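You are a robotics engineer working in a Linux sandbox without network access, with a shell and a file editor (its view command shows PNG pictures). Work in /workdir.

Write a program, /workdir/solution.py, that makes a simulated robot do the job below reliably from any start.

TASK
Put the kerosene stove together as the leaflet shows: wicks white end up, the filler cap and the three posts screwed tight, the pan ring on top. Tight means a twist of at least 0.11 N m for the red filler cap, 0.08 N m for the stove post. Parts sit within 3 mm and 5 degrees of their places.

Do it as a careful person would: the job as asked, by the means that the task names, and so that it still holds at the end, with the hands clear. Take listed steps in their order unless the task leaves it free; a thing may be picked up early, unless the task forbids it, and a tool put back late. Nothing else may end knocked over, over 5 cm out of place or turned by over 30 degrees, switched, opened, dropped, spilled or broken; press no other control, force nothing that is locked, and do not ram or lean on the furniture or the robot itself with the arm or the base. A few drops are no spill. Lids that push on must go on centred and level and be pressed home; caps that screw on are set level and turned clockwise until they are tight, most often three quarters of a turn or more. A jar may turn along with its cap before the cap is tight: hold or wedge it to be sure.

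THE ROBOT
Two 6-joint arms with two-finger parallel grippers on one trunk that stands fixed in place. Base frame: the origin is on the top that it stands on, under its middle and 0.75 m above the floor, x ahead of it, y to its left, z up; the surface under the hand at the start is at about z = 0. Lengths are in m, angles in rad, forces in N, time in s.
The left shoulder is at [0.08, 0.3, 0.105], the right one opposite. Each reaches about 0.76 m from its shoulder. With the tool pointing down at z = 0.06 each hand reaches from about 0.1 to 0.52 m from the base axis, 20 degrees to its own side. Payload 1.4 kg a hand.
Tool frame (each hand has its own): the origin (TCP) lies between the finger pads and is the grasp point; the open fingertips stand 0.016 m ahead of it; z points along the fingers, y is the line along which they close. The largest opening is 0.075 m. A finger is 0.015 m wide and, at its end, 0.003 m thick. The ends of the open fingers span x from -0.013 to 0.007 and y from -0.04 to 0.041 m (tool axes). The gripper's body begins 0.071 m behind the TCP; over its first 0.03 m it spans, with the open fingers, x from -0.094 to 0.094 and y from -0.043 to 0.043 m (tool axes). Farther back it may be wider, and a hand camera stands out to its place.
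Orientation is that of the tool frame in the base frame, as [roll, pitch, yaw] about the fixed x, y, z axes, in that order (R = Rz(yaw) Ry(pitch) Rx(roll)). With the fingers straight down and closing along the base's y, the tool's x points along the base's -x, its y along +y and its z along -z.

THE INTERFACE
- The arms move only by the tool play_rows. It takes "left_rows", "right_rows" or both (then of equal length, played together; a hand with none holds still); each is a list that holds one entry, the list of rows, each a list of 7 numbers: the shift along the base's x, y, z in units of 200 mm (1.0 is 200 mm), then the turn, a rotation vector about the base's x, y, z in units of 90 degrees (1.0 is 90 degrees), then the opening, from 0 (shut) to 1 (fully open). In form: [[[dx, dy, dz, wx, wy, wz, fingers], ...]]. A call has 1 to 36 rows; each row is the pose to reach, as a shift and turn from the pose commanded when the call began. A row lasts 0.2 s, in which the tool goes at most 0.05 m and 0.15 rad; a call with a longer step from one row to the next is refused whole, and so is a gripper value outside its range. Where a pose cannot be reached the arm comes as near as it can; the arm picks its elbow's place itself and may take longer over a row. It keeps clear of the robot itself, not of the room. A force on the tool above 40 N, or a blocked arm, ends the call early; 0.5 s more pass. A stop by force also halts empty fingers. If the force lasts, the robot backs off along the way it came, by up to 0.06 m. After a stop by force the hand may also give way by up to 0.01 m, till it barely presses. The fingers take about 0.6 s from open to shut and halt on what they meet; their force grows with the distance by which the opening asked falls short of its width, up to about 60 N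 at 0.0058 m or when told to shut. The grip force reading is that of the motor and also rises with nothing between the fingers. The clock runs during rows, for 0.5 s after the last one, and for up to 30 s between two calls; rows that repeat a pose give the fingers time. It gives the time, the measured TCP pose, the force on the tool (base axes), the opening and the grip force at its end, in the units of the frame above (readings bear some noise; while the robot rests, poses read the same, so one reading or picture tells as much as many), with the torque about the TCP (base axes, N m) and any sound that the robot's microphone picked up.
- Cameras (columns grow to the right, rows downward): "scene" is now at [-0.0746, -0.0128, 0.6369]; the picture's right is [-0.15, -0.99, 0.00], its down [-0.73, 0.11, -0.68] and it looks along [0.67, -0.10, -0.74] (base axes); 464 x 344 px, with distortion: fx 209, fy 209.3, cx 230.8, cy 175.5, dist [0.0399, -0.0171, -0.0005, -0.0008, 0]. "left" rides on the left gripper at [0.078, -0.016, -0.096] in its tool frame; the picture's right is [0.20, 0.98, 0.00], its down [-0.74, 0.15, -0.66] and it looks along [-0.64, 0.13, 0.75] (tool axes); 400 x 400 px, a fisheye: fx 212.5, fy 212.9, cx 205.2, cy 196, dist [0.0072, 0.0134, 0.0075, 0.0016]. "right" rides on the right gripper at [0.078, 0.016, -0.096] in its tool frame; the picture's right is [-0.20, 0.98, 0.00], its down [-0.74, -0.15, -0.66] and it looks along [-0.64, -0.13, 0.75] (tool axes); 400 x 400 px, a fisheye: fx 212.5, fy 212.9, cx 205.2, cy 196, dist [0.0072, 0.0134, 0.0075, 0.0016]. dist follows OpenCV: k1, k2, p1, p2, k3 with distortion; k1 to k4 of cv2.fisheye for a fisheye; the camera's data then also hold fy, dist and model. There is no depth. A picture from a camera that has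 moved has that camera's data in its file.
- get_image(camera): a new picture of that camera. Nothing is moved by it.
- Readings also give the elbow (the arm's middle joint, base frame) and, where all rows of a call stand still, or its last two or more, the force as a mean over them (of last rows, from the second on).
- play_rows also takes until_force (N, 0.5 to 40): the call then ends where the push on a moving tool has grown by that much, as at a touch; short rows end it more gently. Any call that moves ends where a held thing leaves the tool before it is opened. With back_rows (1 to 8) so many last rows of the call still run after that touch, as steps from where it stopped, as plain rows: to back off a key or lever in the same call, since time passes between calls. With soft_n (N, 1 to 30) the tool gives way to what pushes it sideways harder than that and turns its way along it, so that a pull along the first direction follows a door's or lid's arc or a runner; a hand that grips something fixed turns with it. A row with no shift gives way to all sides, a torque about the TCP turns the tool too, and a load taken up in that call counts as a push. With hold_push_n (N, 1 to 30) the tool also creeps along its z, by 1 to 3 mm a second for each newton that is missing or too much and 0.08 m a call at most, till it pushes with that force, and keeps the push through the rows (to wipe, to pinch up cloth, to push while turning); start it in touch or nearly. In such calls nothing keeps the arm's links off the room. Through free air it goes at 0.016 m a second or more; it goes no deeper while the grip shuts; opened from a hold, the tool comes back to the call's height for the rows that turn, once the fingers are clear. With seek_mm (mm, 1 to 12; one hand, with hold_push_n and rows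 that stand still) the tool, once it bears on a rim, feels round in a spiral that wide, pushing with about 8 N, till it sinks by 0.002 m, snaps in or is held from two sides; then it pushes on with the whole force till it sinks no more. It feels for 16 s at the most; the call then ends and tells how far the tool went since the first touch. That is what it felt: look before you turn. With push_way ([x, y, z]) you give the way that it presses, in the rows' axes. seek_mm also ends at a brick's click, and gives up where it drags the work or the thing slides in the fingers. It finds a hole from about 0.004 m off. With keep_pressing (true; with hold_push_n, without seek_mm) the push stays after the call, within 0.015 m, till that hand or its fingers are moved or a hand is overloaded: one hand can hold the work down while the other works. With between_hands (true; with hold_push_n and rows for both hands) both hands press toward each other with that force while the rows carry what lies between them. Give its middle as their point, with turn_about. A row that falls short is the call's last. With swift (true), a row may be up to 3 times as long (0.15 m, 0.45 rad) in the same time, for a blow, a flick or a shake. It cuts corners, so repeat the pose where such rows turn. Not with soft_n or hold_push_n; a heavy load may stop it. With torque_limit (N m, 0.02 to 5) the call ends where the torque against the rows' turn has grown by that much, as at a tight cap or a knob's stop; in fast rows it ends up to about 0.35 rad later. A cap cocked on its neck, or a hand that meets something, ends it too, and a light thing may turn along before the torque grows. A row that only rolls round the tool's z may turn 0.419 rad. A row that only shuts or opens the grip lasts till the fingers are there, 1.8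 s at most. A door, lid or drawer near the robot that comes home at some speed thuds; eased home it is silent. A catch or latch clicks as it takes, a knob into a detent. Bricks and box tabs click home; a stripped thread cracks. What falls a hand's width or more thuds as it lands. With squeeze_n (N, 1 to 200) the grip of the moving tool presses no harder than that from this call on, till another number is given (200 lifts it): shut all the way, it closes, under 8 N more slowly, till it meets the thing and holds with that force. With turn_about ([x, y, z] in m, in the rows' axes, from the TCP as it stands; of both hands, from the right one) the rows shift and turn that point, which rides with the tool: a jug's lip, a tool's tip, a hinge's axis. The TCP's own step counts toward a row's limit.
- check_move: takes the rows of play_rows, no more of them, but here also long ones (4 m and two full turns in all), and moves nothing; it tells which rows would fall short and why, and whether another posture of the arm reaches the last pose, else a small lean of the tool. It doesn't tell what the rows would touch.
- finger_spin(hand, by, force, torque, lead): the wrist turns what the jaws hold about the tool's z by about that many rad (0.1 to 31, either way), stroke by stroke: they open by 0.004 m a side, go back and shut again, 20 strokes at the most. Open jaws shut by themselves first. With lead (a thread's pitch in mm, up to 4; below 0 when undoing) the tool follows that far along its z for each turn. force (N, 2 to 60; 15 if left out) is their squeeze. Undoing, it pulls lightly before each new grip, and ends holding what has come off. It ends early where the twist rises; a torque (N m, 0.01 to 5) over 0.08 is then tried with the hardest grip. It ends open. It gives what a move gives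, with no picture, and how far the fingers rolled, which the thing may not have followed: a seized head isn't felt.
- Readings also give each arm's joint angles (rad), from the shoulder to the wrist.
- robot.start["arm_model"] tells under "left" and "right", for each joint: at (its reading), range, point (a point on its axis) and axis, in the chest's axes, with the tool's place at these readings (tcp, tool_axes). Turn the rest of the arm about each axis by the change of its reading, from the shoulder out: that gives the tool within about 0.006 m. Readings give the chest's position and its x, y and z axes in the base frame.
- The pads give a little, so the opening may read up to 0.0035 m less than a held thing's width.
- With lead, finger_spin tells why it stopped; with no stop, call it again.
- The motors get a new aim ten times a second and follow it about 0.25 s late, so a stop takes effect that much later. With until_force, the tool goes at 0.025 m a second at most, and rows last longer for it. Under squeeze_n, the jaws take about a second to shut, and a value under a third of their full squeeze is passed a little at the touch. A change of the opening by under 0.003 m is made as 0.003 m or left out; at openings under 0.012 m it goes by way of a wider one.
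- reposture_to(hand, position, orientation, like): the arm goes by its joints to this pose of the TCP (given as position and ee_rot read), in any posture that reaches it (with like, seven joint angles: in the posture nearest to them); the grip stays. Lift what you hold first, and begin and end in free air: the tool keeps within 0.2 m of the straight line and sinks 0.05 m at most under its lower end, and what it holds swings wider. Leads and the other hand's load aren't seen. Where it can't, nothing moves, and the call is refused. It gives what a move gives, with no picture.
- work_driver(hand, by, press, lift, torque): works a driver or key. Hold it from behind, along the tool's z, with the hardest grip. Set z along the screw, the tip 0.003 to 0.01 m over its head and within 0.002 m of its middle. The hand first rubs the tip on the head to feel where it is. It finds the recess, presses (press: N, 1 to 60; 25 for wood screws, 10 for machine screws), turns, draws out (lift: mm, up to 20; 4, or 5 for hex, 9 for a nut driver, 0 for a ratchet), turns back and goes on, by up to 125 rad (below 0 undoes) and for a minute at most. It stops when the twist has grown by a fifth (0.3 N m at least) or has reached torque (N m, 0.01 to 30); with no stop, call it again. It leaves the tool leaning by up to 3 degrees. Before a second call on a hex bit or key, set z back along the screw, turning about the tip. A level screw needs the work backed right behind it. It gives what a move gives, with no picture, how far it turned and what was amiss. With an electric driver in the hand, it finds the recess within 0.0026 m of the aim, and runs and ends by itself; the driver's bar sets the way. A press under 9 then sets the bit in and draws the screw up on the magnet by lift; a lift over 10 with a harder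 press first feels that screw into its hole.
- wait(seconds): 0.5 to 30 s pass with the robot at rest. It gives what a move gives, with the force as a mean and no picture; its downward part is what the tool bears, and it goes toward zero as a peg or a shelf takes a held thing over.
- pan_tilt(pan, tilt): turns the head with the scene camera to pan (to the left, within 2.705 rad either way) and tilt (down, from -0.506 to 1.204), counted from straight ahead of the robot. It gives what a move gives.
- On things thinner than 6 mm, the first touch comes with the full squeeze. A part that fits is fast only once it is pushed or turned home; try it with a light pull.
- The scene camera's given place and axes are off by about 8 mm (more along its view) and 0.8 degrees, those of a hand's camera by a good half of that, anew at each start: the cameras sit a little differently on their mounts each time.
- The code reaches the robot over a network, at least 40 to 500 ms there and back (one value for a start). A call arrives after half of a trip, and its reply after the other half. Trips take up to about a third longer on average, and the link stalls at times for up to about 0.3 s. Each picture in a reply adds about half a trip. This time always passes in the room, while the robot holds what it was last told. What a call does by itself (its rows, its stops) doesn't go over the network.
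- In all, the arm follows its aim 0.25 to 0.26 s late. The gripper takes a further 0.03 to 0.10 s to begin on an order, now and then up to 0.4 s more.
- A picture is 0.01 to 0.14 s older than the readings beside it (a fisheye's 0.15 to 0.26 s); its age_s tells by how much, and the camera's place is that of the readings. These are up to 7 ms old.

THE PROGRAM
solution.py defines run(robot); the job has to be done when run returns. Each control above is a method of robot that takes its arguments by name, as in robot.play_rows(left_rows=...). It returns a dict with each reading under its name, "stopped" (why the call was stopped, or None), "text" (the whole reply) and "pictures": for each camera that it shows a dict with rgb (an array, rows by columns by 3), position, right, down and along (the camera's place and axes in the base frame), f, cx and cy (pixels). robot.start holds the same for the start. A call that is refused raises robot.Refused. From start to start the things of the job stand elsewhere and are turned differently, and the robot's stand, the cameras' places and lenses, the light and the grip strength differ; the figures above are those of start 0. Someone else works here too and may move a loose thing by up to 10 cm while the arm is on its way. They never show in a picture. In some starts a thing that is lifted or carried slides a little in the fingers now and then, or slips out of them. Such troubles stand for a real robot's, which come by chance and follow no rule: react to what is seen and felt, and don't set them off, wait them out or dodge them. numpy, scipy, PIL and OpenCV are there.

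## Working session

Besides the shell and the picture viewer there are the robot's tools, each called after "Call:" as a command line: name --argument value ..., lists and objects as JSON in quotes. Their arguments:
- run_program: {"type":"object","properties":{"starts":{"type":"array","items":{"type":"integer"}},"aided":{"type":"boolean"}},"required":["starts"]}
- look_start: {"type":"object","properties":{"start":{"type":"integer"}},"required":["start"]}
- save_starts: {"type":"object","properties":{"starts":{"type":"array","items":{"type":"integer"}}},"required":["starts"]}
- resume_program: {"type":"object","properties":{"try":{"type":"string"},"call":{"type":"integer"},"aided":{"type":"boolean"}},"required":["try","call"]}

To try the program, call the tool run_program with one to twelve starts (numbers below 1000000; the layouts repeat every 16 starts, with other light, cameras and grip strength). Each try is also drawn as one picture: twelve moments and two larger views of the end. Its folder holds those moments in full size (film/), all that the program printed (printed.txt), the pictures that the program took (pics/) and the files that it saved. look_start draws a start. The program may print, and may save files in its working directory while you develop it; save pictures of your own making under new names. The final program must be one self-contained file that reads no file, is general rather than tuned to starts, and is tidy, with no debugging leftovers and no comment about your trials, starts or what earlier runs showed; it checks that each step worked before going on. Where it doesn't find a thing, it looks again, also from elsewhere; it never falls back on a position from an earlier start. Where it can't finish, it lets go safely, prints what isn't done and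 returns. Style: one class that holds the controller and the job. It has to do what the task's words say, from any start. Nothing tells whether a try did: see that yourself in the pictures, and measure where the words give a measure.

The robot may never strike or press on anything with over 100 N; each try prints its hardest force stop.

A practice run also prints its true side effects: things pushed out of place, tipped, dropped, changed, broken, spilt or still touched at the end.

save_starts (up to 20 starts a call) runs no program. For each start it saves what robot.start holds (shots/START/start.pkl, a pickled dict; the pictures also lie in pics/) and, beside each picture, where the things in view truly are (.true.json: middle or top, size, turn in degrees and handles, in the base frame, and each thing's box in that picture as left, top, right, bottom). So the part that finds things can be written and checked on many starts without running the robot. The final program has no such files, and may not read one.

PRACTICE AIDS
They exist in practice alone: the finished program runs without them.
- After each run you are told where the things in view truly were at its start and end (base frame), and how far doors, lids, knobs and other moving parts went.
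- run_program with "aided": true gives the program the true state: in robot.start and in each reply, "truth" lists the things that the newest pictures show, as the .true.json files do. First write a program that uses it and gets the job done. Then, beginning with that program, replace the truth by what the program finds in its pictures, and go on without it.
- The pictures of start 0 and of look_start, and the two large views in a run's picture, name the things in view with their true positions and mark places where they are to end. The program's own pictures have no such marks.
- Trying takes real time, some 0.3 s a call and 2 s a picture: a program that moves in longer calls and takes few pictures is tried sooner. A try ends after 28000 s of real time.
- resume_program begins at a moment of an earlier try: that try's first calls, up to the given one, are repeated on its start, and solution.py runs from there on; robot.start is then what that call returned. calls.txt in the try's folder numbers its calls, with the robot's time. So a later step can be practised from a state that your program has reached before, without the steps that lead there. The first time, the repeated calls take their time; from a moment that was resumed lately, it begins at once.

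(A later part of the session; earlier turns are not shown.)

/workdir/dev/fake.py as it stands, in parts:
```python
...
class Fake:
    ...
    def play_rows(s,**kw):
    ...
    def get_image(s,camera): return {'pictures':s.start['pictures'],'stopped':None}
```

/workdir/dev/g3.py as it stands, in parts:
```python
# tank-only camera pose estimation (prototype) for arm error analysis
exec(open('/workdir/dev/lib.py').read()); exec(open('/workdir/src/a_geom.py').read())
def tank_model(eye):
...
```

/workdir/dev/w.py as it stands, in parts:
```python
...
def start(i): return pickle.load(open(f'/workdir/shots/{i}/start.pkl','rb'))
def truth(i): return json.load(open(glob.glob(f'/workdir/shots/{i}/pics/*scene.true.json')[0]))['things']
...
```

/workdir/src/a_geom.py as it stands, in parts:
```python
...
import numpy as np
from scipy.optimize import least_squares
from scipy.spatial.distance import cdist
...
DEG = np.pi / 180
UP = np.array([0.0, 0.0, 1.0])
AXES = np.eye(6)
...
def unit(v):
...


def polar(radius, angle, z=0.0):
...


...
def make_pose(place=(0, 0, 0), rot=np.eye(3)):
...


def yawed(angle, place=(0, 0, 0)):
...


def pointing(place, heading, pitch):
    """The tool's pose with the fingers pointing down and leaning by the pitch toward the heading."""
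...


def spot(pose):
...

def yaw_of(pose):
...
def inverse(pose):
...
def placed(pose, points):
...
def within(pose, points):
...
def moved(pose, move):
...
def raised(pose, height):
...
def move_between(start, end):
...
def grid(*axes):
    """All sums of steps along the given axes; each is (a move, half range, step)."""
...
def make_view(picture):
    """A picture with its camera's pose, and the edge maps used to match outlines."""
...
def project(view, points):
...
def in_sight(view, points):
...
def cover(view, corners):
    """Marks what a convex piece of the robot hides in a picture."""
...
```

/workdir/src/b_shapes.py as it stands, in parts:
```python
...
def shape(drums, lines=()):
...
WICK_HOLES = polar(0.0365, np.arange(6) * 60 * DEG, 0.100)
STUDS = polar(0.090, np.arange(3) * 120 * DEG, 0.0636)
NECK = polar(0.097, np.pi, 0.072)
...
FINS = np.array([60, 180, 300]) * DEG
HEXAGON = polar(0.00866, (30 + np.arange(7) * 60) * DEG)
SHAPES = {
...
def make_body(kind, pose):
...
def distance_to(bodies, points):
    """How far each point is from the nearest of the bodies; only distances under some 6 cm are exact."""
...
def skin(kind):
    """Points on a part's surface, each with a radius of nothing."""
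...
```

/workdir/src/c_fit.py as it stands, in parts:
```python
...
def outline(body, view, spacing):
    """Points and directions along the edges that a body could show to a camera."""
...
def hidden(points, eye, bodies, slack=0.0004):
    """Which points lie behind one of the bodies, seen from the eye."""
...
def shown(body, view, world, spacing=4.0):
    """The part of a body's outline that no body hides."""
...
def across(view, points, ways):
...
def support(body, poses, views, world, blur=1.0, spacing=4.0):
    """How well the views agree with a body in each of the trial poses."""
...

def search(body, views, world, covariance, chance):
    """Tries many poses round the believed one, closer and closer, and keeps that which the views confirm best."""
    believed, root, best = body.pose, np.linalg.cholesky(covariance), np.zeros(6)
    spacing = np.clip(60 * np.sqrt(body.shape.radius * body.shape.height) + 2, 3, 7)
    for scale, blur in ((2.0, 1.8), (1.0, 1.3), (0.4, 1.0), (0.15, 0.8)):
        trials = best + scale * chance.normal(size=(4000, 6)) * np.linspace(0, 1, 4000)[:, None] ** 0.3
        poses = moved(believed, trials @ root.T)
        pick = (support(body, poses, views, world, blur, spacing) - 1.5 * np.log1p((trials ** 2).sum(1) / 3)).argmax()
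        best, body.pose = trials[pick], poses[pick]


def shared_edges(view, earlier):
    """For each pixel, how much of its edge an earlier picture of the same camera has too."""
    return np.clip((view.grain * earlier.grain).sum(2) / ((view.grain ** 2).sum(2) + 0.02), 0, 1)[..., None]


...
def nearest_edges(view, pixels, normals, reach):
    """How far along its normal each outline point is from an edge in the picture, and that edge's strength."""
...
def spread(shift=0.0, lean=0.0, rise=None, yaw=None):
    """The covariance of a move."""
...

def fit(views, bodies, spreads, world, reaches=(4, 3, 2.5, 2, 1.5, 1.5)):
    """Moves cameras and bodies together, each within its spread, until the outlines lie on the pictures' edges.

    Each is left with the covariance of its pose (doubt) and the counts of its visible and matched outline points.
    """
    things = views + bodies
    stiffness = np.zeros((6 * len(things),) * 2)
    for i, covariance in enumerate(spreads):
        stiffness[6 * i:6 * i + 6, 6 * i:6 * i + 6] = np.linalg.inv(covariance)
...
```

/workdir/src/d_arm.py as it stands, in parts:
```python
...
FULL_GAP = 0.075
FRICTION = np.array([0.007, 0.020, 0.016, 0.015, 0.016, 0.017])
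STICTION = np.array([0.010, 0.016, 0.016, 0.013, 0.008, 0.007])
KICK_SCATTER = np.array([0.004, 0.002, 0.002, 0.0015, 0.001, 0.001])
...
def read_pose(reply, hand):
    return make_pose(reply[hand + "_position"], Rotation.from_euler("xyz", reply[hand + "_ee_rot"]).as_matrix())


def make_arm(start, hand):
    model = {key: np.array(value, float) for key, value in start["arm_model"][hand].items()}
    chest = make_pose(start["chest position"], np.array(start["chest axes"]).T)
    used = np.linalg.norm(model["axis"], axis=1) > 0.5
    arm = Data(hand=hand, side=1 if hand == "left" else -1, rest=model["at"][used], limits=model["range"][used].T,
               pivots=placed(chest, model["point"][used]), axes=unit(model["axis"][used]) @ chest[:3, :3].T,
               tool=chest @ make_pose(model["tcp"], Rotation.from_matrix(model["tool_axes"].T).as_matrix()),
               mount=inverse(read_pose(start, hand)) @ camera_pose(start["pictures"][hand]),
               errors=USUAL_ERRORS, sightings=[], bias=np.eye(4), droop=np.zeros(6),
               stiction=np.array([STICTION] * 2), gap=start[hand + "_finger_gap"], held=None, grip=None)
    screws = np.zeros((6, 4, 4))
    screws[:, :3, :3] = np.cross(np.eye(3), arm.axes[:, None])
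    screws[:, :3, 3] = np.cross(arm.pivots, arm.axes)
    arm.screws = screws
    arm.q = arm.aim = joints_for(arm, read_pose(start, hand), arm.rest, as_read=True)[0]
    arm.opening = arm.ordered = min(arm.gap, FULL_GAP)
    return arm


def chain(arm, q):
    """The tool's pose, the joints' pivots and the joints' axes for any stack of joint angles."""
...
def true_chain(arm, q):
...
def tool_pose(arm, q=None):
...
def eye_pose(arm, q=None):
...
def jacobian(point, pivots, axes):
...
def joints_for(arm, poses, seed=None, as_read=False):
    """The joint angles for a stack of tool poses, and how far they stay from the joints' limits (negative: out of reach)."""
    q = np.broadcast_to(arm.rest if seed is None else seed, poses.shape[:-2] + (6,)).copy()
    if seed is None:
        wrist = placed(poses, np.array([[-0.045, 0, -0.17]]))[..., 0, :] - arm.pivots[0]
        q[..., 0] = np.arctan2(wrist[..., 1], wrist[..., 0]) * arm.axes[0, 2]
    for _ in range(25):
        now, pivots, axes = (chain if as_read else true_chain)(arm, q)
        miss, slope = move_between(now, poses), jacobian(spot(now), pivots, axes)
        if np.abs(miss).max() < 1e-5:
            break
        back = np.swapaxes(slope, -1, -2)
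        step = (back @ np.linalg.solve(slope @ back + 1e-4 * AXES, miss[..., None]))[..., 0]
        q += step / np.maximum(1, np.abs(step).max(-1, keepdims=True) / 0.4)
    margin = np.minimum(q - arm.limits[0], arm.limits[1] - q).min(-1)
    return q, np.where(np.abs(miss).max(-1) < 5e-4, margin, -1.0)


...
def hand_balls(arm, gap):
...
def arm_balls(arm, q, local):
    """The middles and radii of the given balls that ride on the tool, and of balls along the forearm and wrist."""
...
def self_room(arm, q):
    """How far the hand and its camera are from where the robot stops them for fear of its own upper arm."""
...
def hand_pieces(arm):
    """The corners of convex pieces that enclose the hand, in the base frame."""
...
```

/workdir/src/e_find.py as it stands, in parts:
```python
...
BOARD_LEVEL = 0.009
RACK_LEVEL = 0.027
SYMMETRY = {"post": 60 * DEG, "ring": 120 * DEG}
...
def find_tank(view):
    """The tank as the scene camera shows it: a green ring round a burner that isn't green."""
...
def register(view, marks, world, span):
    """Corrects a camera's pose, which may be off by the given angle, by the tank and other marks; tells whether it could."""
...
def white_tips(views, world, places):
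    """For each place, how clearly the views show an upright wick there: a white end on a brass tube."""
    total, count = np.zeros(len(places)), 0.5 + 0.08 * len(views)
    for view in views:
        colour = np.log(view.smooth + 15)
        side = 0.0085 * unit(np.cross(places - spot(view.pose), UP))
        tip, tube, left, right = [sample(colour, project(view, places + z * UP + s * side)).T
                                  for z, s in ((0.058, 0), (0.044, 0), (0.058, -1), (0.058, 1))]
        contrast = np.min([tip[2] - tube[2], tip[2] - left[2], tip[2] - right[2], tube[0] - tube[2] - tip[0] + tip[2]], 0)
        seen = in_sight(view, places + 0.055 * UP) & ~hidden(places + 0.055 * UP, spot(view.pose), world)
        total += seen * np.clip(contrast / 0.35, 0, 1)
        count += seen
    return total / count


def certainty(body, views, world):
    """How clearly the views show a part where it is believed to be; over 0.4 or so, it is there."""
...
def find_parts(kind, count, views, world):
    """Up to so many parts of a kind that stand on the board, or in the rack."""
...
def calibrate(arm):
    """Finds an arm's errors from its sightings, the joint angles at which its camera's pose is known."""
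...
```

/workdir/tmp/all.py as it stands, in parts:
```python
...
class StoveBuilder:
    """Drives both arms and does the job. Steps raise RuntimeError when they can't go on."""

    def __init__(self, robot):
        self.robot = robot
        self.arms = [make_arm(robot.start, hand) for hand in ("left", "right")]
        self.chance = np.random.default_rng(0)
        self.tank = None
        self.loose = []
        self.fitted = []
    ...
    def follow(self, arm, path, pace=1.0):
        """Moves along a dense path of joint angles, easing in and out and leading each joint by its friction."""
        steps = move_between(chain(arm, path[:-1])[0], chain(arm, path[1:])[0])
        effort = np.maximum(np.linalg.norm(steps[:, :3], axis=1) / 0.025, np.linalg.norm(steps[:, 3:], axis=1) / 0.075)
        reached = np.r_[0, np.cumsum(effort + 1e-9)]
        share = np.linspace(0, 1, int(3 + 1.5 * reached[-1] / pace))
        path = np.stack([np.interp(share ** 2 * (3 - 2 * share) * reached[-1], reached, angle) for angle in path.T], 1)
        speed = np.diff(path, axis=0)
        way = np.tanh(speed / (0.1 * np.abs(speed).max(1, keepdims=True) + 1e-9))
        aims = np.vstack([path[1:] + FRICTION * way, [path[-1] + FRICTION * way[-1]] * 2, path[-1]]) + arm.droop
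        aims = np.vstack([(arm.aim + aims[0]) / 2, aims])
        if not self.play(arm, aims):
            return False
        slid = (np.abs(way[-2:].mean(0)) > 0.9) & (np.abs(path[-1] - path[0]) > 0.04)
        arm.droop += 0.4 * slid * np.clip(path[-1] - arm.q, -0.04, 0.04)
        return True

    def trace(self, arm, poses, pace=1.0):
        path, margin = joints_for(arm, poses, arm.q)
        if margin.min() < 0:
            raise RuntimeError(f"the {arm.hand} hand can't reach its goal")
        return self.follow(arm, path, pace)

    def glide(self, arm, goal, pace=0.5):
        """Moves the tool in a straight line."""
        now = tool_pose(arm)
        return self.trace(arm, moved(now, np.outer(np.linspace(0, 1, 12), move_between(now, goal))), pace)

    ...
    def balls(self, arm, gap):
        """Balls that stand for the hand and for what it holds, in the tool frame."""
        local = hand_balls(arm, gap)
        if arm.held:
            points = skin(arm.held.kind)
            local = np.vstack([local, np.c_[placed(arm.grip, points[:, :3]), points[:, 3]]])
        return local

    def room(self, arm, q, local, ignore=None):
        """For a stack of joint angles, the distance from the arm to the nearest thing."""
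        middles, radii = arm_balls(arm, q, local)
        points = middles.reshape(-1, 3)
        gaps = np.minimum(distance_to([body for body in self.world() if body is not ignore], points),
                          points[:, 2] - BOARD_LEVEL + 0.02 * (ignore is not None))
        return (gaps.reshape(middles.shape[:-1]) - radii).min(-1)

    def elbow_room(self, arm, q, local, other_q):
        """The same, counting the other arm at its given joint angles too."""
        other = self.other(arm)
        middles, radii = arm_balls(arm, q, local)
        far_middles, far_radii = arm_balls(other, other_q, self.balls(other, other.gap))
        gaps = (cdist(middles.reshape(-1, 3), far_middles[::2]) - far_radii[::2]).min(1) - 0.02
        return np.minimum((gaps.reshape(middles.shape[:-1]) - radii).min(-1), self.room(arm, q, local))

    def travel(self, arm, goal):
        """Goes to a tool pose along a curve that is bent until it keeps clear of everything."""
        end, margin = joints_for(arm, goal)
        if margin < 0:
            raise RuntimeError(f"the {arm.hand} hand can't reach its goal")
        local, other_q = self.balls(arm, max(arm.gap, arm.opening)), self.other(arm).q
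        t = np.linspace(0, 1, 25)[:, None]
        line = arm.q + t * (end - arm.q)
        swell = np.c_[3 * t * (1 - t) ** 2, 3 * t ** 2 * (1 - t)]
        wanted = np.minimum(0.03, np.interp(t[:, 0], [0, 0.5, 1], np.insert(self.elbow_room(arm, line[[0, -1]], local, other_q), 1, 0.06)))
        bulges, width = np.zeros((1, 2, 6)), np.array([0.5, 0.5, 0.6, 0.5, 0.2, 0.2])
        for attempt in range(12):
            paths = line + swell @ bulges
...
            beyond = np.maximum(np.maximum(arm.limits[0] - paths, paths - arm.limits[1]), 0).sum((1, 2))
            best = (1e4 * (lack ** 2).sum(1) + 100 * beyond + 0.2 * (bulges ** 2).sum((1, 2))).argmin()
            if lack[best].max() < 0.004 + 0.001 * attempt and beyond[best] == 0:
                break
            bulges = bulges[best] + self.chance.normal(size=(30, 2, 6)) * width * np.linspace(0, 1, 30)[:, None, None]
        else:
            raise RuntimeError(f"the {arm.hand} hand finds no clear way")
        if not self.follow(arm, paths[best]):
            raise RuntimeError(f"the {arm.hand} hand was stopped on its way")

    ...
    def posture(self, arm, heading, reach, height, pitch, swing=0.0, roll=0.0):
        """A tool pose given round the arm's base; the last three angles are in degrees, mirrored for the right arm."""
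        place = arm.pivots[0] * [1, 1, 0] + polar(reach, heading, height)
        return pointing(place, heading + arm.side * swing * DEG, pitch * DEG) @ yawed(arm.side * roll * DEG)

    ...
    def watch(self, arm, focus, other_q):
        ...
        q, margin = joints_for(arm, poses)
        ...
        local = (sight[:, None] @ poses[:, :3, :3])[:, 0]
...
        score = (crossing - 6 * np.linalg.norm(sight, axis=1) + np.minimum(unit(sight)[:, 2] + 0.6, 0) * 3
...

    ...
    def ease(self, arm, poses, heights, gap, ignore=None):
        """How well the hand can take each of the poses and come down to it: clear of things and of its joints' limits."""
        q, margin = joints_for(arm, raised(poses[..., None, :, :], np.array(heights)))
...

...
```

```bash
cd /workdir && python3 - <<'E'
def sub(p,a,b,n=1):
    s=open(p).read(); assert a in s,(p,a); open(p,'w').write(s.replace(a,b))
sub('src/b_shapes.py','(30 + np.arange(7) * 60) * DEG','np.arange(7) * 60 * DEG')
p='src/c_fit.py'; s=open(p).read()
a=s.index('def search('); b=s.index('def shared_edges'); s=s[:a]+s[b:]
a=s.index('def fit(')
s=s[:a]+'''def fit(views, bodies, spreads, world, reaches, believed=None):
    """Moves cameras and bodies together, each within its spread, until the outlines lie on the pictures' edges.

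    Each body may also look a little thicker or thinner than it is. Each thing is left with the covariance of its
    pose (doubt) and the counts of its visible and matched outline points.
    """
    things = views + bodies
    stiffness = block_diag(*[block_diag(np.linalg.inv(covariance), 0.0003 ** -2) for covariance in spreads])
    total = np.zeros((len(things), 7))
    if believed is not None:
        total[-1, :6] = move_between(believed, bodies[-1].pose)
    for reach in reaches:
        slopes, gaps, weights = [np.zeros((0, len(things), 7))], [[]], [[]]
        for v, view in enumerate(views):
            for b, body in enumerate(bodies, len(views)):
                points, ways = shown(body, view, world)
                keep = in_sight(view, points)
                points = points[keep]
                outward = unit(within(body.pose, points) * [1, 1, 0]) @ body.pose[:3, :3].T * (body.kind != "tank")
                points = points + total[b, 6] * outward
                pixels, normals = across(view, points, ways[keep])
                gap, strength = nearest_edges(view, pixels, normals, reach)
                pull = np.stack([((project(view, points + 1e-5 * e) - pixels) * normals).sum(1) for e in np.eye(3)], 1) / 1e-5
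                slope = np.zeros((len(points), len(things), 7))
                slope[:, v, :6] = -np.c_[pull, np.cross(points - spot(view.pose), pull)]
                slope[:, b] = np.c_[pull, np.cross(points - spot(body.pose), pull), (pull * outward).sum(1)]
                slopes.append(slope)
                gaps.append(gap)
                weights.append(np.clip((strength - 3) / 10, 0, 1))
        slopes, gaps, weights = np.vstack(slopes).reshape(-1, total.size), np.concatenate(gaps), np.concatenate(weights)
        step = np.zeros(total.size)
        for k in range(6):
            trust = weights / (1 + ((gaps - slopes @ step) / (reach * (0.6 if k < 2 else 0.3))) ** 2) / 0.8 ** 2
            normal = (slopes.T * trust) @ slopes + stiffness
            step = np.linalg.solve(normal, (slopes.T * trust) @ gaps - stiffness @ total.ravel())
        total += step.reshape(-1, 7)
        for thing, move in zip(things, step.reshape(-1, 7)):
            thing.pose = moved(thing.pose, move[:6])
    good = (np.abs(gaps - slopes @ step) < 0.8) & (weights > 0.2)
    doubt = np.linalg.inv(normal)
    for i, thing in enumerate(things):
        own = slice(7 * i, 7 * i + 6)
        mine = slopes[:, own].any(1)
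        thing.doubt, thing.visible, thing.matched = doubt[own, own], mine.sum(), good[mine].sum()


def track(body, views, world, covariance):
    """Finds a body near its believed pose: tries many poses, closer and closer, then fits the best of them."""
    believed, root, best = body.pose, np.linalg.cholesky(covariance), np.zeros(6)
    spacing = np.clip(60 * np.sqrt(body.shape.radius * body.shape.height) + 2, 3, 7)
    scatter = np.random.default_rng(0).normal(size=(4, 4000, 6)) * np.linspace(0, 1, 4000)[:, None] ** 0.3
    for steps, scale, blur in zip(scatter, (2.5, 1.2, 0.5, 0.2), (1.8, 1.3, 1.0, 0.8)):
        trials = best + scale * steps
        poses = moved(believed, trials @ root.T)
        choice = (support(body, poses, views, world, blur, spacing) - 1.5 * np.log1p((trials ** 2).sum(1) / 3)).argmax()
        best, body.pose = trials[choice], poses[choice]
    fit(views, [body], [spread()] * len(views) + [covariance * max(1, best @ best / 6)], world, (2.5, 2, 1.5, 1.5), believed)
'''
open(p,'w').write(s)
sub('src/a_geom.py','from scipy.optimize','from scipy.linalg import block_diag\nfrom scipy.optimize')
sub('src/e_find.py','np.zeros(len(places)), 0.5 + 0.08 * len(views)','np.zeros(len(places)), 0.12 * len(views)')
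E
cat > src/f_parts.py <<'E'


# Where the hands look from at first: degrees aside of the tank, then the rest of StoveBuilder.posture's arguments.
LOOKOUTS = [(0, 0.27, 0.25, 27, 0, 0), (-14, 0.34, 0.27, 35, 30, 0), (0, 0.37, 0.21, 22, 0, -30),
            (14, 0.40, 0.26, 33, -25, 25), (38, 0.36, 0.22, 25, -35, 0), (45, 0.22, 0.20, 15, -20, 0)]
# Where they look from for a missing thing: degrees outward of straight ahead, reach, height and pitch.
SEARCH_POSTS = [(aside, *rest) for aside in (-55, -30, -5, 20) for rest in ((0.19, 0.19, 12), (0.26, 0.25, 27), (0.35, 0.22, 24))]
# The point between the fingertips that holds things, in the tool frame.
PINCH = np.array([-0.003, 0, 0.008])


def way_of_holding(name, height, width, opening, pitches, levels, play, wall=0.0, thread=0.0, squeeze=35):
    """How a part is held and put in its place.

    It is pinched at a height, on its axis or on its wall. The levels are those of its foot above the board: where it
    is brought to, where it meets its guide, where the hand stops lowering it and where it is seated.
    """
    over, entry, rest, seat = levels
    return Data(name=name, height=height, width=width, opening=opening, pitches=np.array(pitches) * DEG, over=over,
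                entry=entry, rest=rest, seat=seat, play=play, wall=wall, thread=thread, squeeze=squeeze)


HOLDS = {
    "cap": way_of_holding("filler cap", 0.013, 0.029, 0.044, (3, 10, 18, 26), (0.1, 0.072, 0.066, 0.059), 0.0008, thread=0.0019),
    "wick": way_of_holding("wick", 0.046, 0.009, 0.024, (20, 25, 30), (0.128, 0.1, 0.076, 0.06), 0.0006),
    "narrow": way_of_holding("narrow sleeve", 0.074, 0.055, 0.073, (22, 28, 34), (0.145, 0.109, 0.1, 0.1), 0.0012),
    "wide": way_of_holding("wide sleeve", 0.076, 0.002, 0.022, (34, 39, 45), (0.2, 0.107, 0.1, 0.1), 0.0012, wall=0.048),
    "spreader": way_of_holding("flame spreader", 0.021, 0.013, 0.030, (22, 28, 34), (0.215, 0.185, 0.177, 0.177), 0.001),
    "post": way_of_holding("post", 0.124, 0.015, 0.034, (28, 35, 42, 50), (0.105, 0.0765, 0.069, 0.0636), 0.0007, thread=0.00125),
    "shield": way_of_holding("heat shield", 0.086, 0.002, 0.022, (42, 46, 50), (0.228, 0.107, 0.1, 0.1), 0.0012, wall=0.0605),
    "ring": way_of_holding("pan ring", 0.014, 0.004, 0.024, (30, 35, 40), (0.243, 0.2156, 0.2036, 0.2036), 0.0007, squeeze=60),
}
# The leaflet's steps: each part and its place on the tank.
STEPS = ([("cap", NECK)] + [("wick", WICK_HOLES[i]) for i in (5, 0, 4, 1, 3, 2)]
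         + [(kind, np.zeros(3)) for kind in ("narrow", "wide", "spreader")]
         + [("post", stud) for stud in STUDS] + [(kind, np.zeros(3)) for kind in ("shield", "ring")])
E
cat > src/g_move.py <<'E'


class StoveBuilder:
    """Drives both arms and does the job. Steps raise RuntimeError when they can't go on."""

    def __init__(self, robot):
        self.robot = robot
        self.arms = [make_arm(robot.start, hand) for hand in ("left", "right")]
        self.chance = np.random.default_rng(0)
        self.tank = None
        self.loose = []
        self.fitted = []

    # Moving the arms

    def other(self, arm):
        return self.arms[arm is self.arms[0]]

    def read(self, reply):
        for arm in self.arms:
            arm.q = joints_for(arm, read_pose(reply, arm.hand), arm.q, as_read=True)[0]
            arm.gap = reply[arm.hand + "_finger_gap"]

    def play(self, arm, aims, **options):
        """Sets the fingers, then sends joint aims as rows and takes over the readings; tells whether all rows ran."""
        if arm.opening != arm.ordered:
            aims, arm.ordered = np.vstack([arm.aim, aims]), arm.opening
        for i in range(0, len(aims), 36):
            moves = move_between(chain(arm, arm.aim)[0], chain(arm, aims[i:i + 36])[0]) / np.repeat([0.2, np.pi / 2], 3)
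            rows = np.c_[moves, np.full(len(moves), arm.opening / FULL_GAP)]
            reply = self.robot.play_rows(**{arm.hand + "_rows": [rows.tolist()]}, **options)
            self.read(reply)
            if any("out of reach" in key for key in reply):
                reply = self.robot.reposture_to(hand=arm.hand, position=reply[arm.hand + "_position"], orientation=reply[arm.hand + "_ee_rot"])
                arm.aim, arm.caution = arm.q, arm.caution + 0.01
                self.read(reply)
                return False
            if reply["stopped"]:
                arm.aim = arm.q
                return False
            arm.aim = aims[i:i + 36][-1]
        return True

    def follow(self, arm, path, pace, free=True, **options):
        """Moves along a dense path of joint angles, easing in and out and leading each joint by its friction."""
        steps = move_between(chain(arm, path[:-1])[0], chain(arm, path[1:])[0])
        effort = np.maximum(np.linalg.norm(steps[:, :3], axis=1) / 0.025, np.linalg.norm(steps[:, 3:], axis=1) / 0.075)
        reached = np.r_[0, np.cumsum(effort + 1e-9)]
        rows = np.arange(int(reached[-1] / pace + 4.6)) + 0.5
        done = np.r_[0, np.cumsum(np.minimum(1, np.minimum(rows / 3, rows[::-1] / 4)))]
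        path = np.stack([np.interp(done / done[-1] * reached[-1], reached, angle) for angle in path.T], 1)
        speed = np.diff(path, axis=0)
        way = np.tanh(speed / (0.1 * np.abs(speed).max(1, keepdims=True) + 1e-9))
        aims = np.vstack([path[1:] + FRICTION * way, [path[-1] + FRICTION * way[-1]] * 2, path[-1]]) + arm.droop
        if not self.play(arm, np.vstack([(arm.aim + aims[0]) / 2, aims]), **options):
            return False
        slid = free & (np.abs(way[-2:].mean(0)) > 0.9) & (np.abs(path[-1] - path[0]) > 0.04)
        arm.droop += 0.4 * slid * np.clip(path[-1] - arm.q, -0.04, 0.04)
        return True

    def trace(self, arm, poses, pace, **options):
        path, margin = joints_for(arm, poses, arm.q)
        if margin[1:].min() < -0.02:
            raise RuntimeError(f"the {arm.hand} hand can't reach its goal")
        return self.follow(arm, path, pace, **options)

    def glide(self, arm, goal, pace=0.5, **options):
        """Moves the tool in a straight line."""
        now = tool_pose(arm)
        return self.trace(arm, moved(now, np.outer(np.linspace(0, 1, 12), move_between(now, goal))), pace, **options)

    def settle(self, arm, goal, point, tolerance, radius=0.0):
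        """Brings a point of the tool over its goal by short kicks that break single joints loose."""
        weight = np.r_[1, 1, 0.15, 0.01 + 0.3 * radius, 0.01 + 0.3 * radius, 0.003 + 0.7 * radius]
        choices = np.array(list(np.ndindex((2,) * 6)))[1:]
        for kicks in range(10):
            now, pivots, axes = true_chain(arm, arm.q)
            miss = weight * move_between(now @ make_pose(point), goal @ make_pose(point))
            if np.linalg.norm(miss) < tolerance * (1 + 0.08 * kicks):
                return
            slopes = weight[:, None] * jacobian(placed(now, point), pivots, axes) * choices[:, None]
            back = slopes.transpose(0, 2, 1)
            steps = np.linalg.solve(back @ slopes + 0.015 ** 2 * AXES, back @ miss[:, None])[..., 0]
            left = miss - (slopes @ steps[..., None])[..., 0]
            risk = (left ** 2).sum(1) + ((slopes * (KICK_SCATTER + 0.3 * np.abs(steps[:, None]))) ** 2).sum((1, 2))
            step = np.clip(steps[risk.argmin()], -0.03, 0.03) * choices[risk.argmin()]
            way, before = np.sign(step), arm.q
            side = ((way > 0) * 1, np.arange(6))
            kick = way * (FRICTION + arm.stiction[side]) + step + np.clip(step, -0.008, 0.008)
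            if not self.play(arm, before + arm.droop + np.array([kick, step])):
                return
            short = np.clip(way * (step - (arm.q - before)), -0.005, 0.005)
            stuck = (way != 0) & (way * (arm.q - before) < 0.0007)
            arm.stiction[side] = np.clip(arm.stiction[side] + 0.7 * short + 0.002 * stuck, 0, STICTION + 0.015)

    def set_fingers(self, arm, opening, **options):
        arm.opening = min(opening, FULL_GAP)
        self.play(arm, arm.aim[None], **options)

    # Keeping clear

    def world(self):
        return [self.tank] + self.fitted + self.loose

    def balls(self, arm, gap):
        """Balls that stand for the hand and for what it holds, in the tool frame."""
        local = hand_balls(arm, gap)
        if arm.held:
            points = skin(arm.held.kind)
            local = np.vstack([local, np.c_[placed(arm.grip, points[:, :3]), points[:, 3]]])
        return local

    def room(self, arm, q, local, ignore=None):
        """For a stack of joint angles, the distance from the arm to the nearest thing."""
        middles, radii = arm_balls(arm, q, local)
        points = middles.reshape(-1, 3)
        gaps = np.minimum(distance_to([body for body in self.world() if body is not ignore], points),
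                          points[:, 2] - BOARD_LEVEL + 0.02 * (ignore is not None))
        return np.minimum((gaps.reshape(middles.shape[:-1]) - radii).min(-1), self_room(arm, q) + 0.002 - arm.caution)

    def elbow_room(self, arm, q, local, other_q):
        """The same, counting the other arm at its given joint angles too."""
        other = self.other(arm)
        middles, radii = arm_balls(arm, q, local)
        far_middles, far_radii = arm_balls(other, other_q, self.balls(other, other.gap))
        gaps = (cdist(middles.reshape(-1, 3), far_middles[::2]) - far_radii[::2]).min(1) - 0.02
        return np.minimum((gaps.reshape(middles.shape[:-1]) - radii).min(-1), self.room(arm, q, local))

    def travel(self, arm, goal):
        """Goes to a tool pose along a curve that is bent until it keeps clear of everything."""
        end, margin = joints_for(arm, goal)
        if margin < 0:
            raise RuntimeError(f"the {arm.hand} hand can't reach its goal")
        local, other_q = self.balls(arm, max(arm.gap, arm.opening)), self.other(arm).q
        t = np.linspace(0, 1, 25)[:, None]
        line = arm.q + t * (end - arm.q)
        swell = np.c_[3 * t * (1 - t) ** 2, 3 * t ** 2 * (1 - t)]
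        ends = self.elbow_room(arm, line[[0, -1]], local, other_q)
        rise = 0.04 * min(1, np.abs(end - arm.q).max())
        wanted = np.minimum(0.028, np.minimum(ends[0] + 2 * rise * t[:, 0], ends[1] + 2 * rise * (1 - t[:, 0])))
        bulges, width = np.zeros((1, 2, 6)), np.array([0.5, 0.5, 0.6, 0.5, 0.2, 0.2])
        for attempt in range(30):
            paths = line + swell @ bulges
            lack = np.maximum(wanted - self.elbow_room(arm, paths, local, other_q), 0)
            beyond = np.maximum(np.maximum(arm.limits[0] + 0.02 - paths, paths - arm.limits[1] + 0.02), 0)[:, 2:-2].sum((1, 2))
            best = (1e4 * (lack ** 2).sum(1) + 100 * beyond + 0.2 * (bulges ** 2).sum((1, 2))).argmin()
            if lack[best].max() < 0.004 + 0.0004 * attempt and beyond[best] == 0:
                break
            bulges = bulges[best] + self.chance.normal(size=(30, 2, 6)) * width * np.linspace(0, 1, 30)[:, None, None]
        else:
            raise RuntimeError(f"the {arm.hand} hand finds no clear way")
        if not self.follow(arm, paths[best], 1.5):
            raise RuntimeError(f"the {arm.hand} hand was stopped on its way")

    def bearing(self, arm, place):
        way = place - arm.pivots[0]
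        return np.arctan2(way[..., 1], way[..., 0])

    def posture(self, arm, heading, reach, height, pitch, swing=0.0, roll=0.0):
        """A tool pose given round the arm's base; the last three angles are in degrees, mirrored for the right arm."""
        place = arm.pivots[0] * [1, 1, 0] + polar(reach, heading, height)
        return pointing(place, heading + arm.side * swing * DEG, pitch * DEG) @ yawed(arm.side * roll * DEG)

    def park(self, arm):
        goal = self.posture(arm, 0.0, 0.26, 0.25, 30)
        if np.abs(move_between(tool_pose(arm), goal)).max() > 0.05:
            self.travel(arm, goal)

    def make_way(self, arm, poses):
        """Parks the other arm if it is near any of the poses that this one is about to take."""
        q, local = joints_for(arm, poses)[0], self.balls(arm, FULL_GAP)
        if (self.elbow_room(arm, q, local, self.other(arm).q) < np.minimum(self.room(arm, q, local), 0.03)).any():
            self.park(self.other(arm))
E
sed -i 's/bias=np.eye(4), droop/bias=np.eye(4), caution=0.0, droop/' src/d_arm.py
cat > src/h_look.py <<'E'

    # Looking

    def look(self, arm):
        """A picture from a hand's camera, with both hands masked."""
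        view = make_view(self.robot.get_image(camera=arm.hand)["pictures"][arm.hand])
        view.pose, view.arm, view.q = eye_pose(arm), arm, arm.q
        for each in self.arms:
            for corners in hand_pieces(each):
                cover(view, corners)
        return view

    def learn_arms(self):
        """Finds the tank, then measures each arm's errors from pictures of it; returns those pictures."""
        self.tank = find_tank(make_view(self.robot.start["pictures"]["scene"]))
        for arm in self.arms:
            now = tool_pose(arm)
            self.glide(arm, pointing(spot(now) + 0.1 * UP, self.bearing(arm, spot(now)), 25 * DEG), 0.7)
        if self.tank is None:
            raise RuntimeError("the tank isn't in sight")
        views = []
        for arm in self.arms:
            arm.opening = FULL_GAP
            for aside, *posture in LOOKOUTS:
                heading = self.bearing(arm, spot(self.tank.pose)) + arm.side * aside * DEG
                self.travel(arm, self.posture(arm, heading, *posture))
                view = self.look(arm)
                views.append(view)
                if register(view, [self.tank], [], (4 if arm.sightings else 9) * DEG):
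                    arm.sightings.append((arm.q, view.pose, view.doubt))
                    calibrate(arm)
            if len(arm.sightings) < 4:
                raise RuntimeError(f"the {arm.hand} camera doesn't make out the tank")
        for view in views:
            view.pose = eye_pose(view.arm, view.q)
        return views

    def add_loose(self, bodies):
        self.loose += bodies
        self.loose += [make_body("rack", raised(body.pose, -RACK_LEVEL)) for body in bodies if body.kind == "wick"]

    def survey(self, views):
        for kind in ("ring", "shield", "wide", "narrow", "spreader", "post", "cap", "wick"):
            self.add_loose(find_parts(kind, sum(step[0] == kind for step in STEPS), views, self.world()))

    def look_round(self, place):
        """Yields more and more pictures of the board, first from where a place is seen best."""
        posts = [(arm, self.posture(arm, arm.side * aside * DEG, *rest)) for arm in self.arms for aside, *rest in SEARCH_POSTS]
        posts.sort(key=lambda post: np.linalg.norm((placed(post[1], np.array([-0.06, 0, 0.1])) - place)[:2]))
        views = []
        for arm, pose in posts[:14]:
            if not arm.held and self.room(arm, joints_for(arm, pose)[0], hand_balls(arm, FULL_GAP)) > 0.02:
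                arm.opening = FULL_GAP
                self.make_way(arm, pose[None])
                self.travel(arm, pose)
                views.append(self.look(arm))
                yield views

    def look_for(self, kind, place):
        """Searches the board for a part that isn't where it was."""
        for views in self.look_round(place):
            found = find_parts(kind, 1, views, self.world()) if len(views) in (3, 5, 8, 11) else []
            if found:
                return self.add_loose(found)
        raise RuntimeError(f"no {HOLDS[kind].name} is to be found")

    def watch(self, arm, focus, other_q):
        """Brings the free hand's camera to where it sees a spot from the side, across the other camera's coming view."""
        turns, backs, ups, pitches = grid((AXES[0], 60, 15), (AXES[1], 0.045, 0.03), (AXES[2], 0.06, 0.03), (AXES[3], 15, 10))[:, :4].T
        headings = self.bearing(arm, focus) + turns * DEG
        poses = pointing(focus + polar(-0.12 - backs, headings, 0.08 + ups), headings, (35 + pitches) * DEG)
        poses = np.concatenate([tool_pose(arm)[None], poses])
        q, margin = joints_for(arm, poses)
        eyes = eye_pose(arm, q)
        sight = focus - spot(eyes)
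        local = (sight[:, None] @ poses[:, :3, :3])[:, 0]
        crossing = np.abs(np.cross(unit(sight * [1, 1, 0]), unit((focus - spot(eye_pose(self.other(arm), other_q))) * [1, 1, 0]))[:, 2])
        score = (crossing - 6 * np.linalg.norm(sight, axis=1) + np.minimum(0.5 * unit(-sight)[:, 2], 0.3)
                 - 0.1 * np.maximum(np.abs(np.arctan2(-local[:, 0], local[:, 2]) / DEG - 16) - 9, 0)
                 - 0.1 * np.maximum(np.abs(np.arctan2(local[:, 1], local[:, 2]) / DEG) - 25, 0) - 10 * np.maximum(0.15 - margin, 0))
        score[0] += 0.3
        best = np.argsort(-score)[:150]
        local = self.balls(arm, FULL_GAP)
        score = score[best] - 100 * np.maximum(0.02 - np.min([self.elbow_room(arm, q[best], local, each) for each in other_q], 0), 0)
        round_focus = focus + polar(0.012, np.arange(8) * np.pi / 4, 0.003)
        score -= [2 * hidden(round_focus, eye, self.world()).mean() for eye in spot(eyes[best])]
        if best[score.argmax()] > 0:
            arm.opening = FULL_GAP
            self.travel(arm, poses[best[score.argmax()]])

    def see_stove(self, arm):
        """A picture from a hand whose camera's pose is corrected by the stove's outline."""
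        view = self.look(arm)
        world = self.world() + [each.held for each in self.arms if each.held]
        view.sure = register(view, [self.tank] + [body for body in self.fitted if body.kind == "post"], world, 1.5 * DEG)
        if not view.sure:
            view.pose = eye_pose(arm)
        return view

    def grip_spread(self, arm):
        """The covariance of a held part's pose: it slides and swings between the fingers more easily than across them."""
        tool, hold = tool_pose(arm), HOLDS[arm.held.kind]
        lever = spot(arm.held.pose) - placed(tool, PINCH)
        shifts = np.pad(tool[:3, :3].T, ((0, 0), (0, 3))) * [[0.0018], [0.0012], [0.0018]]
        swings = np.c_[np.cross(tool[:3, :3].T, lever), tool[:3, :3].T] * [[0.006 + 0.2 * hold.wall], [0.02], [0.006 + 0.2 * hold.wall]]
        return shifts.T @ shifts + swings.T @ swings

    def find_held(self, arm, before, behind):
        """Measures the hand and its part beside the stove, with both hands' cameras.

        The part's edges are those that its own hand's camera had before too, and that the other didn't have behind it.
        """
        body = arm.held
        body.pose = tool_pose(arm) @ arm.grip
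        own, side = self.see_stove(arm), self.see_stove(self.other(arm))
        arm.bias = own.pose @ inverse(eye_pose(arm)) @ arm.bias
        own.grain = own.grain * (0.35 + 0.65 * shared_edges(own, before))
        side.grain = side.grain * (1 - 0.8 * shared_edges(side, behind))
        body.pose = tool_pose(arm) @ arm.grip
        track(body, [own, side], self.world(), self.grip_spread(arm))
        arm.grip = inverse(tool_pose(arm)) @ body.pose
        return own, side
E
sed -i 's/spot(eye_pose(self.other(arm), other_q))) \* \[1, 1, 0\]/spot(eye_pose(self.other(arm), other_q[0]))) * [1, 1, 0]/' src/h_look.py
cat > src/i_hand.py <<'E'

    # Handling parts

    def ease(self, arm, poses, heights, gap, ignore=None):
        """How well the hand can take each of the poses and come down to it: clear of things and of its joints' limits."""
        q, margin = joints_for(arm, raised(poses[..., None, :, :], np.array(heights)))
        room = np.full(margin.shape, -1.0)
        room[margin > 0] = self.room(arm, q[margin > 0], hand_balls(arm, gap), ignore)
        score = np.minimum(room / 0.015, 1) + 3 * np.minimum(room / 0.004 - 1, 0) + np.minimum(margin, 0.3) + 20 * np.minimum(margin - 0.08, 0)
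        return (score - 0.1 * q[..., 5] ** 2).min(-1)

    def plan(self, arm, body, site):
        """The best way for an arm to take a part and to put it at its site: the grip, and how both are turned."""
        hold = HOLDS[body.kind]
        turns = yawed(np.arange(0, 2 * np.pi - 0.01, SYMMETRY.get(body.kind, 10 * DEG)))
        sites = site @ (turns if body.kind == "ring" else yawed(np.arange(36) * 10 * DEG))
        if body.kind == "ring":
            spots = [(polar(0.058, FINS[0], hold.height), FINS[0] + flip) for flip in (0, np.pi)]
        else:
            spots = [([0, side * hold.wall, hold.height], 0.0) for side in ((-1, 1) if hold.wall else (0,))]
        options = []
        for pitch in hold.pitches:
            for place, heading in spots:
                grip = pointing(place, heading, pitch) @ make_pose(-PINCH)
                taking = self.ease(arm, body.pose @ turns @ grip, (0, 0.04), hold.opening, body)
                putting = self.ease(arm, self.tank.pose @ sites @ grip, (hold.rest, hold.entry + 0.01, hold.over), hold.width + 0.008, body)
                sweep = 0
                if hold.thread:
                    turning = self.ease(arm, self.tank.pose @ sites @ grip, (hold.seat, hold.rest), hold.width + 0.012, body)
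                    wide, short = [np.min([np.roll(turning, k) for k in range(-n, n + 1)], 0) for n in (6, 3)]
                    putting, sweep = np.minimum(putting, np.maximum(wide, short - 0.8)), (wide > short - 0.8) * 60 + 60
                best = putting.argmax()
                options.append(Data(score=min(taking.max(), putting[best]) + 0.2 * (taking.max() + putting[best]), arm=arm, body=body, grip=grip,
                                    turn=turns[taking.argmax()], site=sites[best], sweep=np.broadcast_to(sweep, len(sites))[best] * DEG))
        return max(options, key=lambda option: option.score)

    def pick(self, plan):
        """Takes a loose part and lifts it; tells whether it was there and is in the hand."""
        arm, body, hold = plan.arm, plan.body, HOLDS[plan.body.kind]
        body.pose = body.pose @ plan.turn
        arm.opening = hold.opening
        self.make_way(arm, (body.pose @ plan.grip)[None])
        self.travel(arm, raised(body.pose @ plan.grip, 0.04))
        view = self.look(arm)
        track(body, [view], self.world(), spread(0.0018, 0.001, rise=0.0005, yaw=0.03 * (body.kind in SYMMETRY)))
        there = certainty(body, [view], self.world()) > 0.3
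        self.loose = [other for other in self.loose if other is not body]
        if not there:
            return False
        goal = body.pose @ plan.grip
        self.glide(arm, raised(goal, 0.002), 0.5)
        self.settle(arm, goal, PINCH, 0.0018)
        self.set_fingers(arm, 0.0, squeeze_n=hold.squeeze)
        slip = move_between(inverse(plan.grip), inverse(tool_pose(arm)) @ body.pose)
        arm.held, arm.grip = body, moved(inverse(plan.grip), slip * [1, 0, 1, 0, 1, 0])
        self.glide(arm, raised(tool_pose(arm), 0.045), 0.6)
        return abs(arm.gap - hold.width) < 0.004

    def goal(self, arm, site, level):
        """The tool's pose that brings the held part's foot to a level over its site."""
        return self.tank.pose @ raised(site, level) @ inverse(arm.grip)

    def dip(self, arm, q, depth):
        """The joint angles that lower the part by the shoulder alone, which keeps it in line better than all joints do."""
        pose, pivots, axes = true_chain(arm, q)
        return q - AXES[1] * depth / jacobian(spot(pose @ arm.grip), pivots, axes)[2, 1]

    def line_up(self, arm, site, backdrops):
        """Brings the held part to where a dip takes it into its guide."""
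        hold = HOLDS[arm.held.kind]
        for _ in range(4):
            self.find_held(arm, *backdrops)
            height = np.clip(within(self.tank.pose, spot(arm.held.pose))[2] - hold.entry, 0.005, 0.011)
            goal = tool_pose(arm, self.dip(arm, joints_for(arm, self.goal(arm, site, hold.entry), arm.q)[0], -height))
            miss = np.linalg.norm(move_between(arm.held.pose, goal @ arm.grip) * [1, 1, 0.5, 0.05, 0.05, 0.02])
            if miss > 0.006:
                self.glide(arm, goal, 0.3)
            self.settle(arm, goal, spot(arm.grip), hold.play, 0.09 * (arm.held.kind == "ring"))
            if miss < 0.002 + hold.play:
                return

    def put(self, plan):
        """Brings the held part to its site and lowers it onto its guide; tells whether it went on."""
        arm, body, site, hold = plan.arm, plan.body, plan.site, HOLDS[plan.body.kind]
        stops = joints_for(arm, np.array([self.goal(arm, site, level) for level in (hold.entry, hold.over)]))[0]
        self.watch(self.other(arm), placed(self.tank.pose, spot(site) + hold.entry * UP), stops)
        behind = self.look(self.other(arm))
        self.travel(arm, self.goal(arm, site, hold.over))
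        before = self.look(arm)
        if hold.over > hold.entry + 0.04:
            body.pose = tool_pose(arm) @ arm.grip
            track(body, [before], self.world(), self.grip_spread(arm))
            arm.grip = inverse(tool_pose(arm)) @ body.pose
        for attempt in range(4):
            aside = moved(site, np.r_[polar(0.0008 * (attempt > 1), 2.1 * attempt), 0, 0, 0])
            self.glide(arm, self.goal(arm, aside, hold.entry + 0.011), 0.5)
            self.line_up(arm, aside, (before, behind))
            height = within(self.tank.pose, spot(tool_pose(arm) @ arm.grip))[2] - hold.entry
            self.follow(arm, np.array([arm.q, self.dip(arm, arm.q, height + 0.006)]), 0.15, free=False)
            self.glide(arm, self.goal(arm, aside, hold.rest - 0.003), 0.3, free=False)
            self.find_held(arm, before, behind)
            miss = move_between(raised(site, hold.entry), inverse(self.tank.pose) @ body.pose)
            if miss[2] < -0.4 * min(hold.entry - hold.rest, 0.015) and np.hypot(*miss[:2]) < 0.004:
                return True
        return False

    def let_go(self, arm):
        self.set_fingers(arm, HOLDS[arm.held.kind].width + 0.012)
        arm.held = None
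        self.glide(arm, raised(tool_pose(arm), 0.04), 0.6)
        arm.bias = np.eye(4)

    def stroke(self, plan, start, end, levels, pace, **options):
        """Swings the hand round a screwed part's axis, between two angles from the middle of its sweep."""
        sites = plan.site @ yawed(np.linspace(start, end, 16))
        return self.trace(plan.arm, self.goal(plan.arm, sites, np.linspace(*levels, 16)), pace, free=False, **options)
E
cat > /tmp/t.py <<'E'
exec(open('/workdir/dev/w.py').read()); exec(open('/workdir/dev/fake.py').read())
for n in [int(a) for a in sys.argv[1:]]:
    b=StoveBuilder(Fake(start(n))); T=truth(n); tk=[t for t in T if t['name']=='stove tank'][0]['centre']; b.tank=make_body('tank',make_pose([*tk[:2],.009]))
    B = lambda k, x, y, z=0.: make_body(k, b.tank.pose @ make_pose([x - .32, y, z]))
    b.add_loose([B('cap', .365, .185), B('narrow', .255, -.245), B('wide', .27, -.355), B('shield', .385, .32), B('spreader', .23, -.165), B('ring', .44, -.275)] + [B('post', .487, y) for y in (.08, 0, -.08)] + [B('wick', .26, .17 + .042 * i, .027) for i in range(6)])
    print('layout',n,tk)
    for kind,p in STEPS:
        t=time.time(); site=make_pose(p*[1,1,0]); P=max([b.plan(a,x,site) for a in b.arms for x in b.loose if x.kind==kind],key=lambda p:p.score); x=P.body
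        az=lambda T:round(yaw_of(T@yawed(np.pi))/DEG)
        print('  %-8s %-5s %5.2f pitch %2.0f az %4d -> %4d sweep %3.0f'%(kind,P.arm.hand,P.score,np.arccos(-P.grip[2,2])/DEG,az(x.pose@P.turn@P.grip),az(P.site@P.grip),P.sweep/DEG),spot(x.pose)[:2].round(2),'%.1fs'%(time.time()-t))
        b.loose=[y for y in b.loose if y is not x]; x.pose=b.tank.pose@raised(P.site,HOLDS[kind].seat); b.fitted.append(x)
E
python3 /tmp/t.py 1 11
```

```text
layout 1 [0.32, 0.0, 0.064]
  cap      left  -3.35 pitch 26 az   20 ->    0 sweep  60 [0.36 0.18] 0.3s
  wick     left   1.48 pitch 20 az   10 ->  -60 sweep   0 [0.26 0.34] 1.2s
  wick     left   1.39 pitch 25 az   20 ->    0 sweep   0 [0.26 0.38] 1.0s
  wick     right  1.46 pitch 25 az   70 ->   60 sweep   0 [0.26 0.17] 0.8s
  wick     right  1.45 pitch 30 az   70 ->   60 sweep   0 [0.26 0.21] 0.6s
  wick     left   1.37 pitch 20 az    0 ->    0 sweep   0 [0.26 0.3 ] 0.4s
  wick     left   1.48 pitch 20 az  -10 ->  -60 sweep   0 [0.26 0.25] 0.2s
  narrow   right  1.81 pitch 34 az    0 ->   50 sweep   0 [ 0.26 -0.24] 0.2s
  wide     right  1.43 pitch 34 az  -10 ->   60 sweep   0 [ 0.27 -0.36] 0.4s
  spreader left   1.61 pitch 34 az  -70 ->  -50 sweep   0 [ 0.23 -0.16] 0.2s
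  post     left   0.82 pitch 35 az  -60 ->  -40 sweep  60 [0.49 0.  ] 1.1s
  post     left   1.37 pitch 42 az  -60 ->  -50 sweep 120 [0.49 0.08] 0.7s
  post     right  1.37 pitch 42 az   60 ->   50 sweep 120 [ 0.49 -0.08] 0.3s
  shield   left  -0.31 pitch 42 az   10 ->  -40 sweep   0 [0.38 0.32] 0.4s
  ring     right  1.60 pitch 40 az   60 ->   60 sweep   0 [ 0.44 -0.28] 0.2s
layout 11 [0.27, 0.0, 0.064]
  cap      left  -2.95 pitch  3 az  -20 -> -160 sweep  60 [0.32 0.18] 0.3s
  wick     left   1.48 pitch 20 az  -40 ->  -60 sweep   0 [0.21 0.17] 1.1s
  wick     left   1.38 pitch 20 az  -10 ->    0 sweep   0 [0.21 0.21] 1.0s
  wick     left   1.33 pitch 20 az   50 -> -110 sweep   0 [0.21 0.38] 0.7s
  wick     left   1.22 pitch 25 az   20 -> -110 sweep   0 [0.21 0.3 ] 0.6s
  wick     left   1.34 pitch 20 az   40 ->    0 sweep   0 [0.21 0.34] 0.3s
  wick     left   1.48 pitch 20 az   10 ->  -60 sweep   0 [0.21 0.25] 0.2s
  narrow   left   1.82 pitch 34 az  -80 ->  -60 sweep   0 [ 0.2  -0.24] 0.2s
  wide     right  1.43 pitch 34 az  -30 ->   60 sweep   0 [ 0.22 -0.36] 0.4s
  spreader left   1.61 pitch 34 az  -70 ->  -60 sweep   0 [ 0.18 -0.16] 0.2s
  post     right  0.81 pitch 35 az   60 ->   50 sweep  60 [0.44 0.08] 1.1s
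  post     left   1.31 pitch 42 az    0 ->  -50 sweep 120 [ 0.44 -0.08] 0.6s
  post     right  1.31 pitch 42 az   60 ->   50 sweep 120 [0.44 0.  ] 0.3s
  shield   left  -0.31 pitch 42 az  -10 ->  -60 sweep   0 [0.34 0.32] 0.4s
  ring     right  1.60 pitch 40 az   60 ->   60 sweep   0 [ 0.39 -0.28] 0.2s
```

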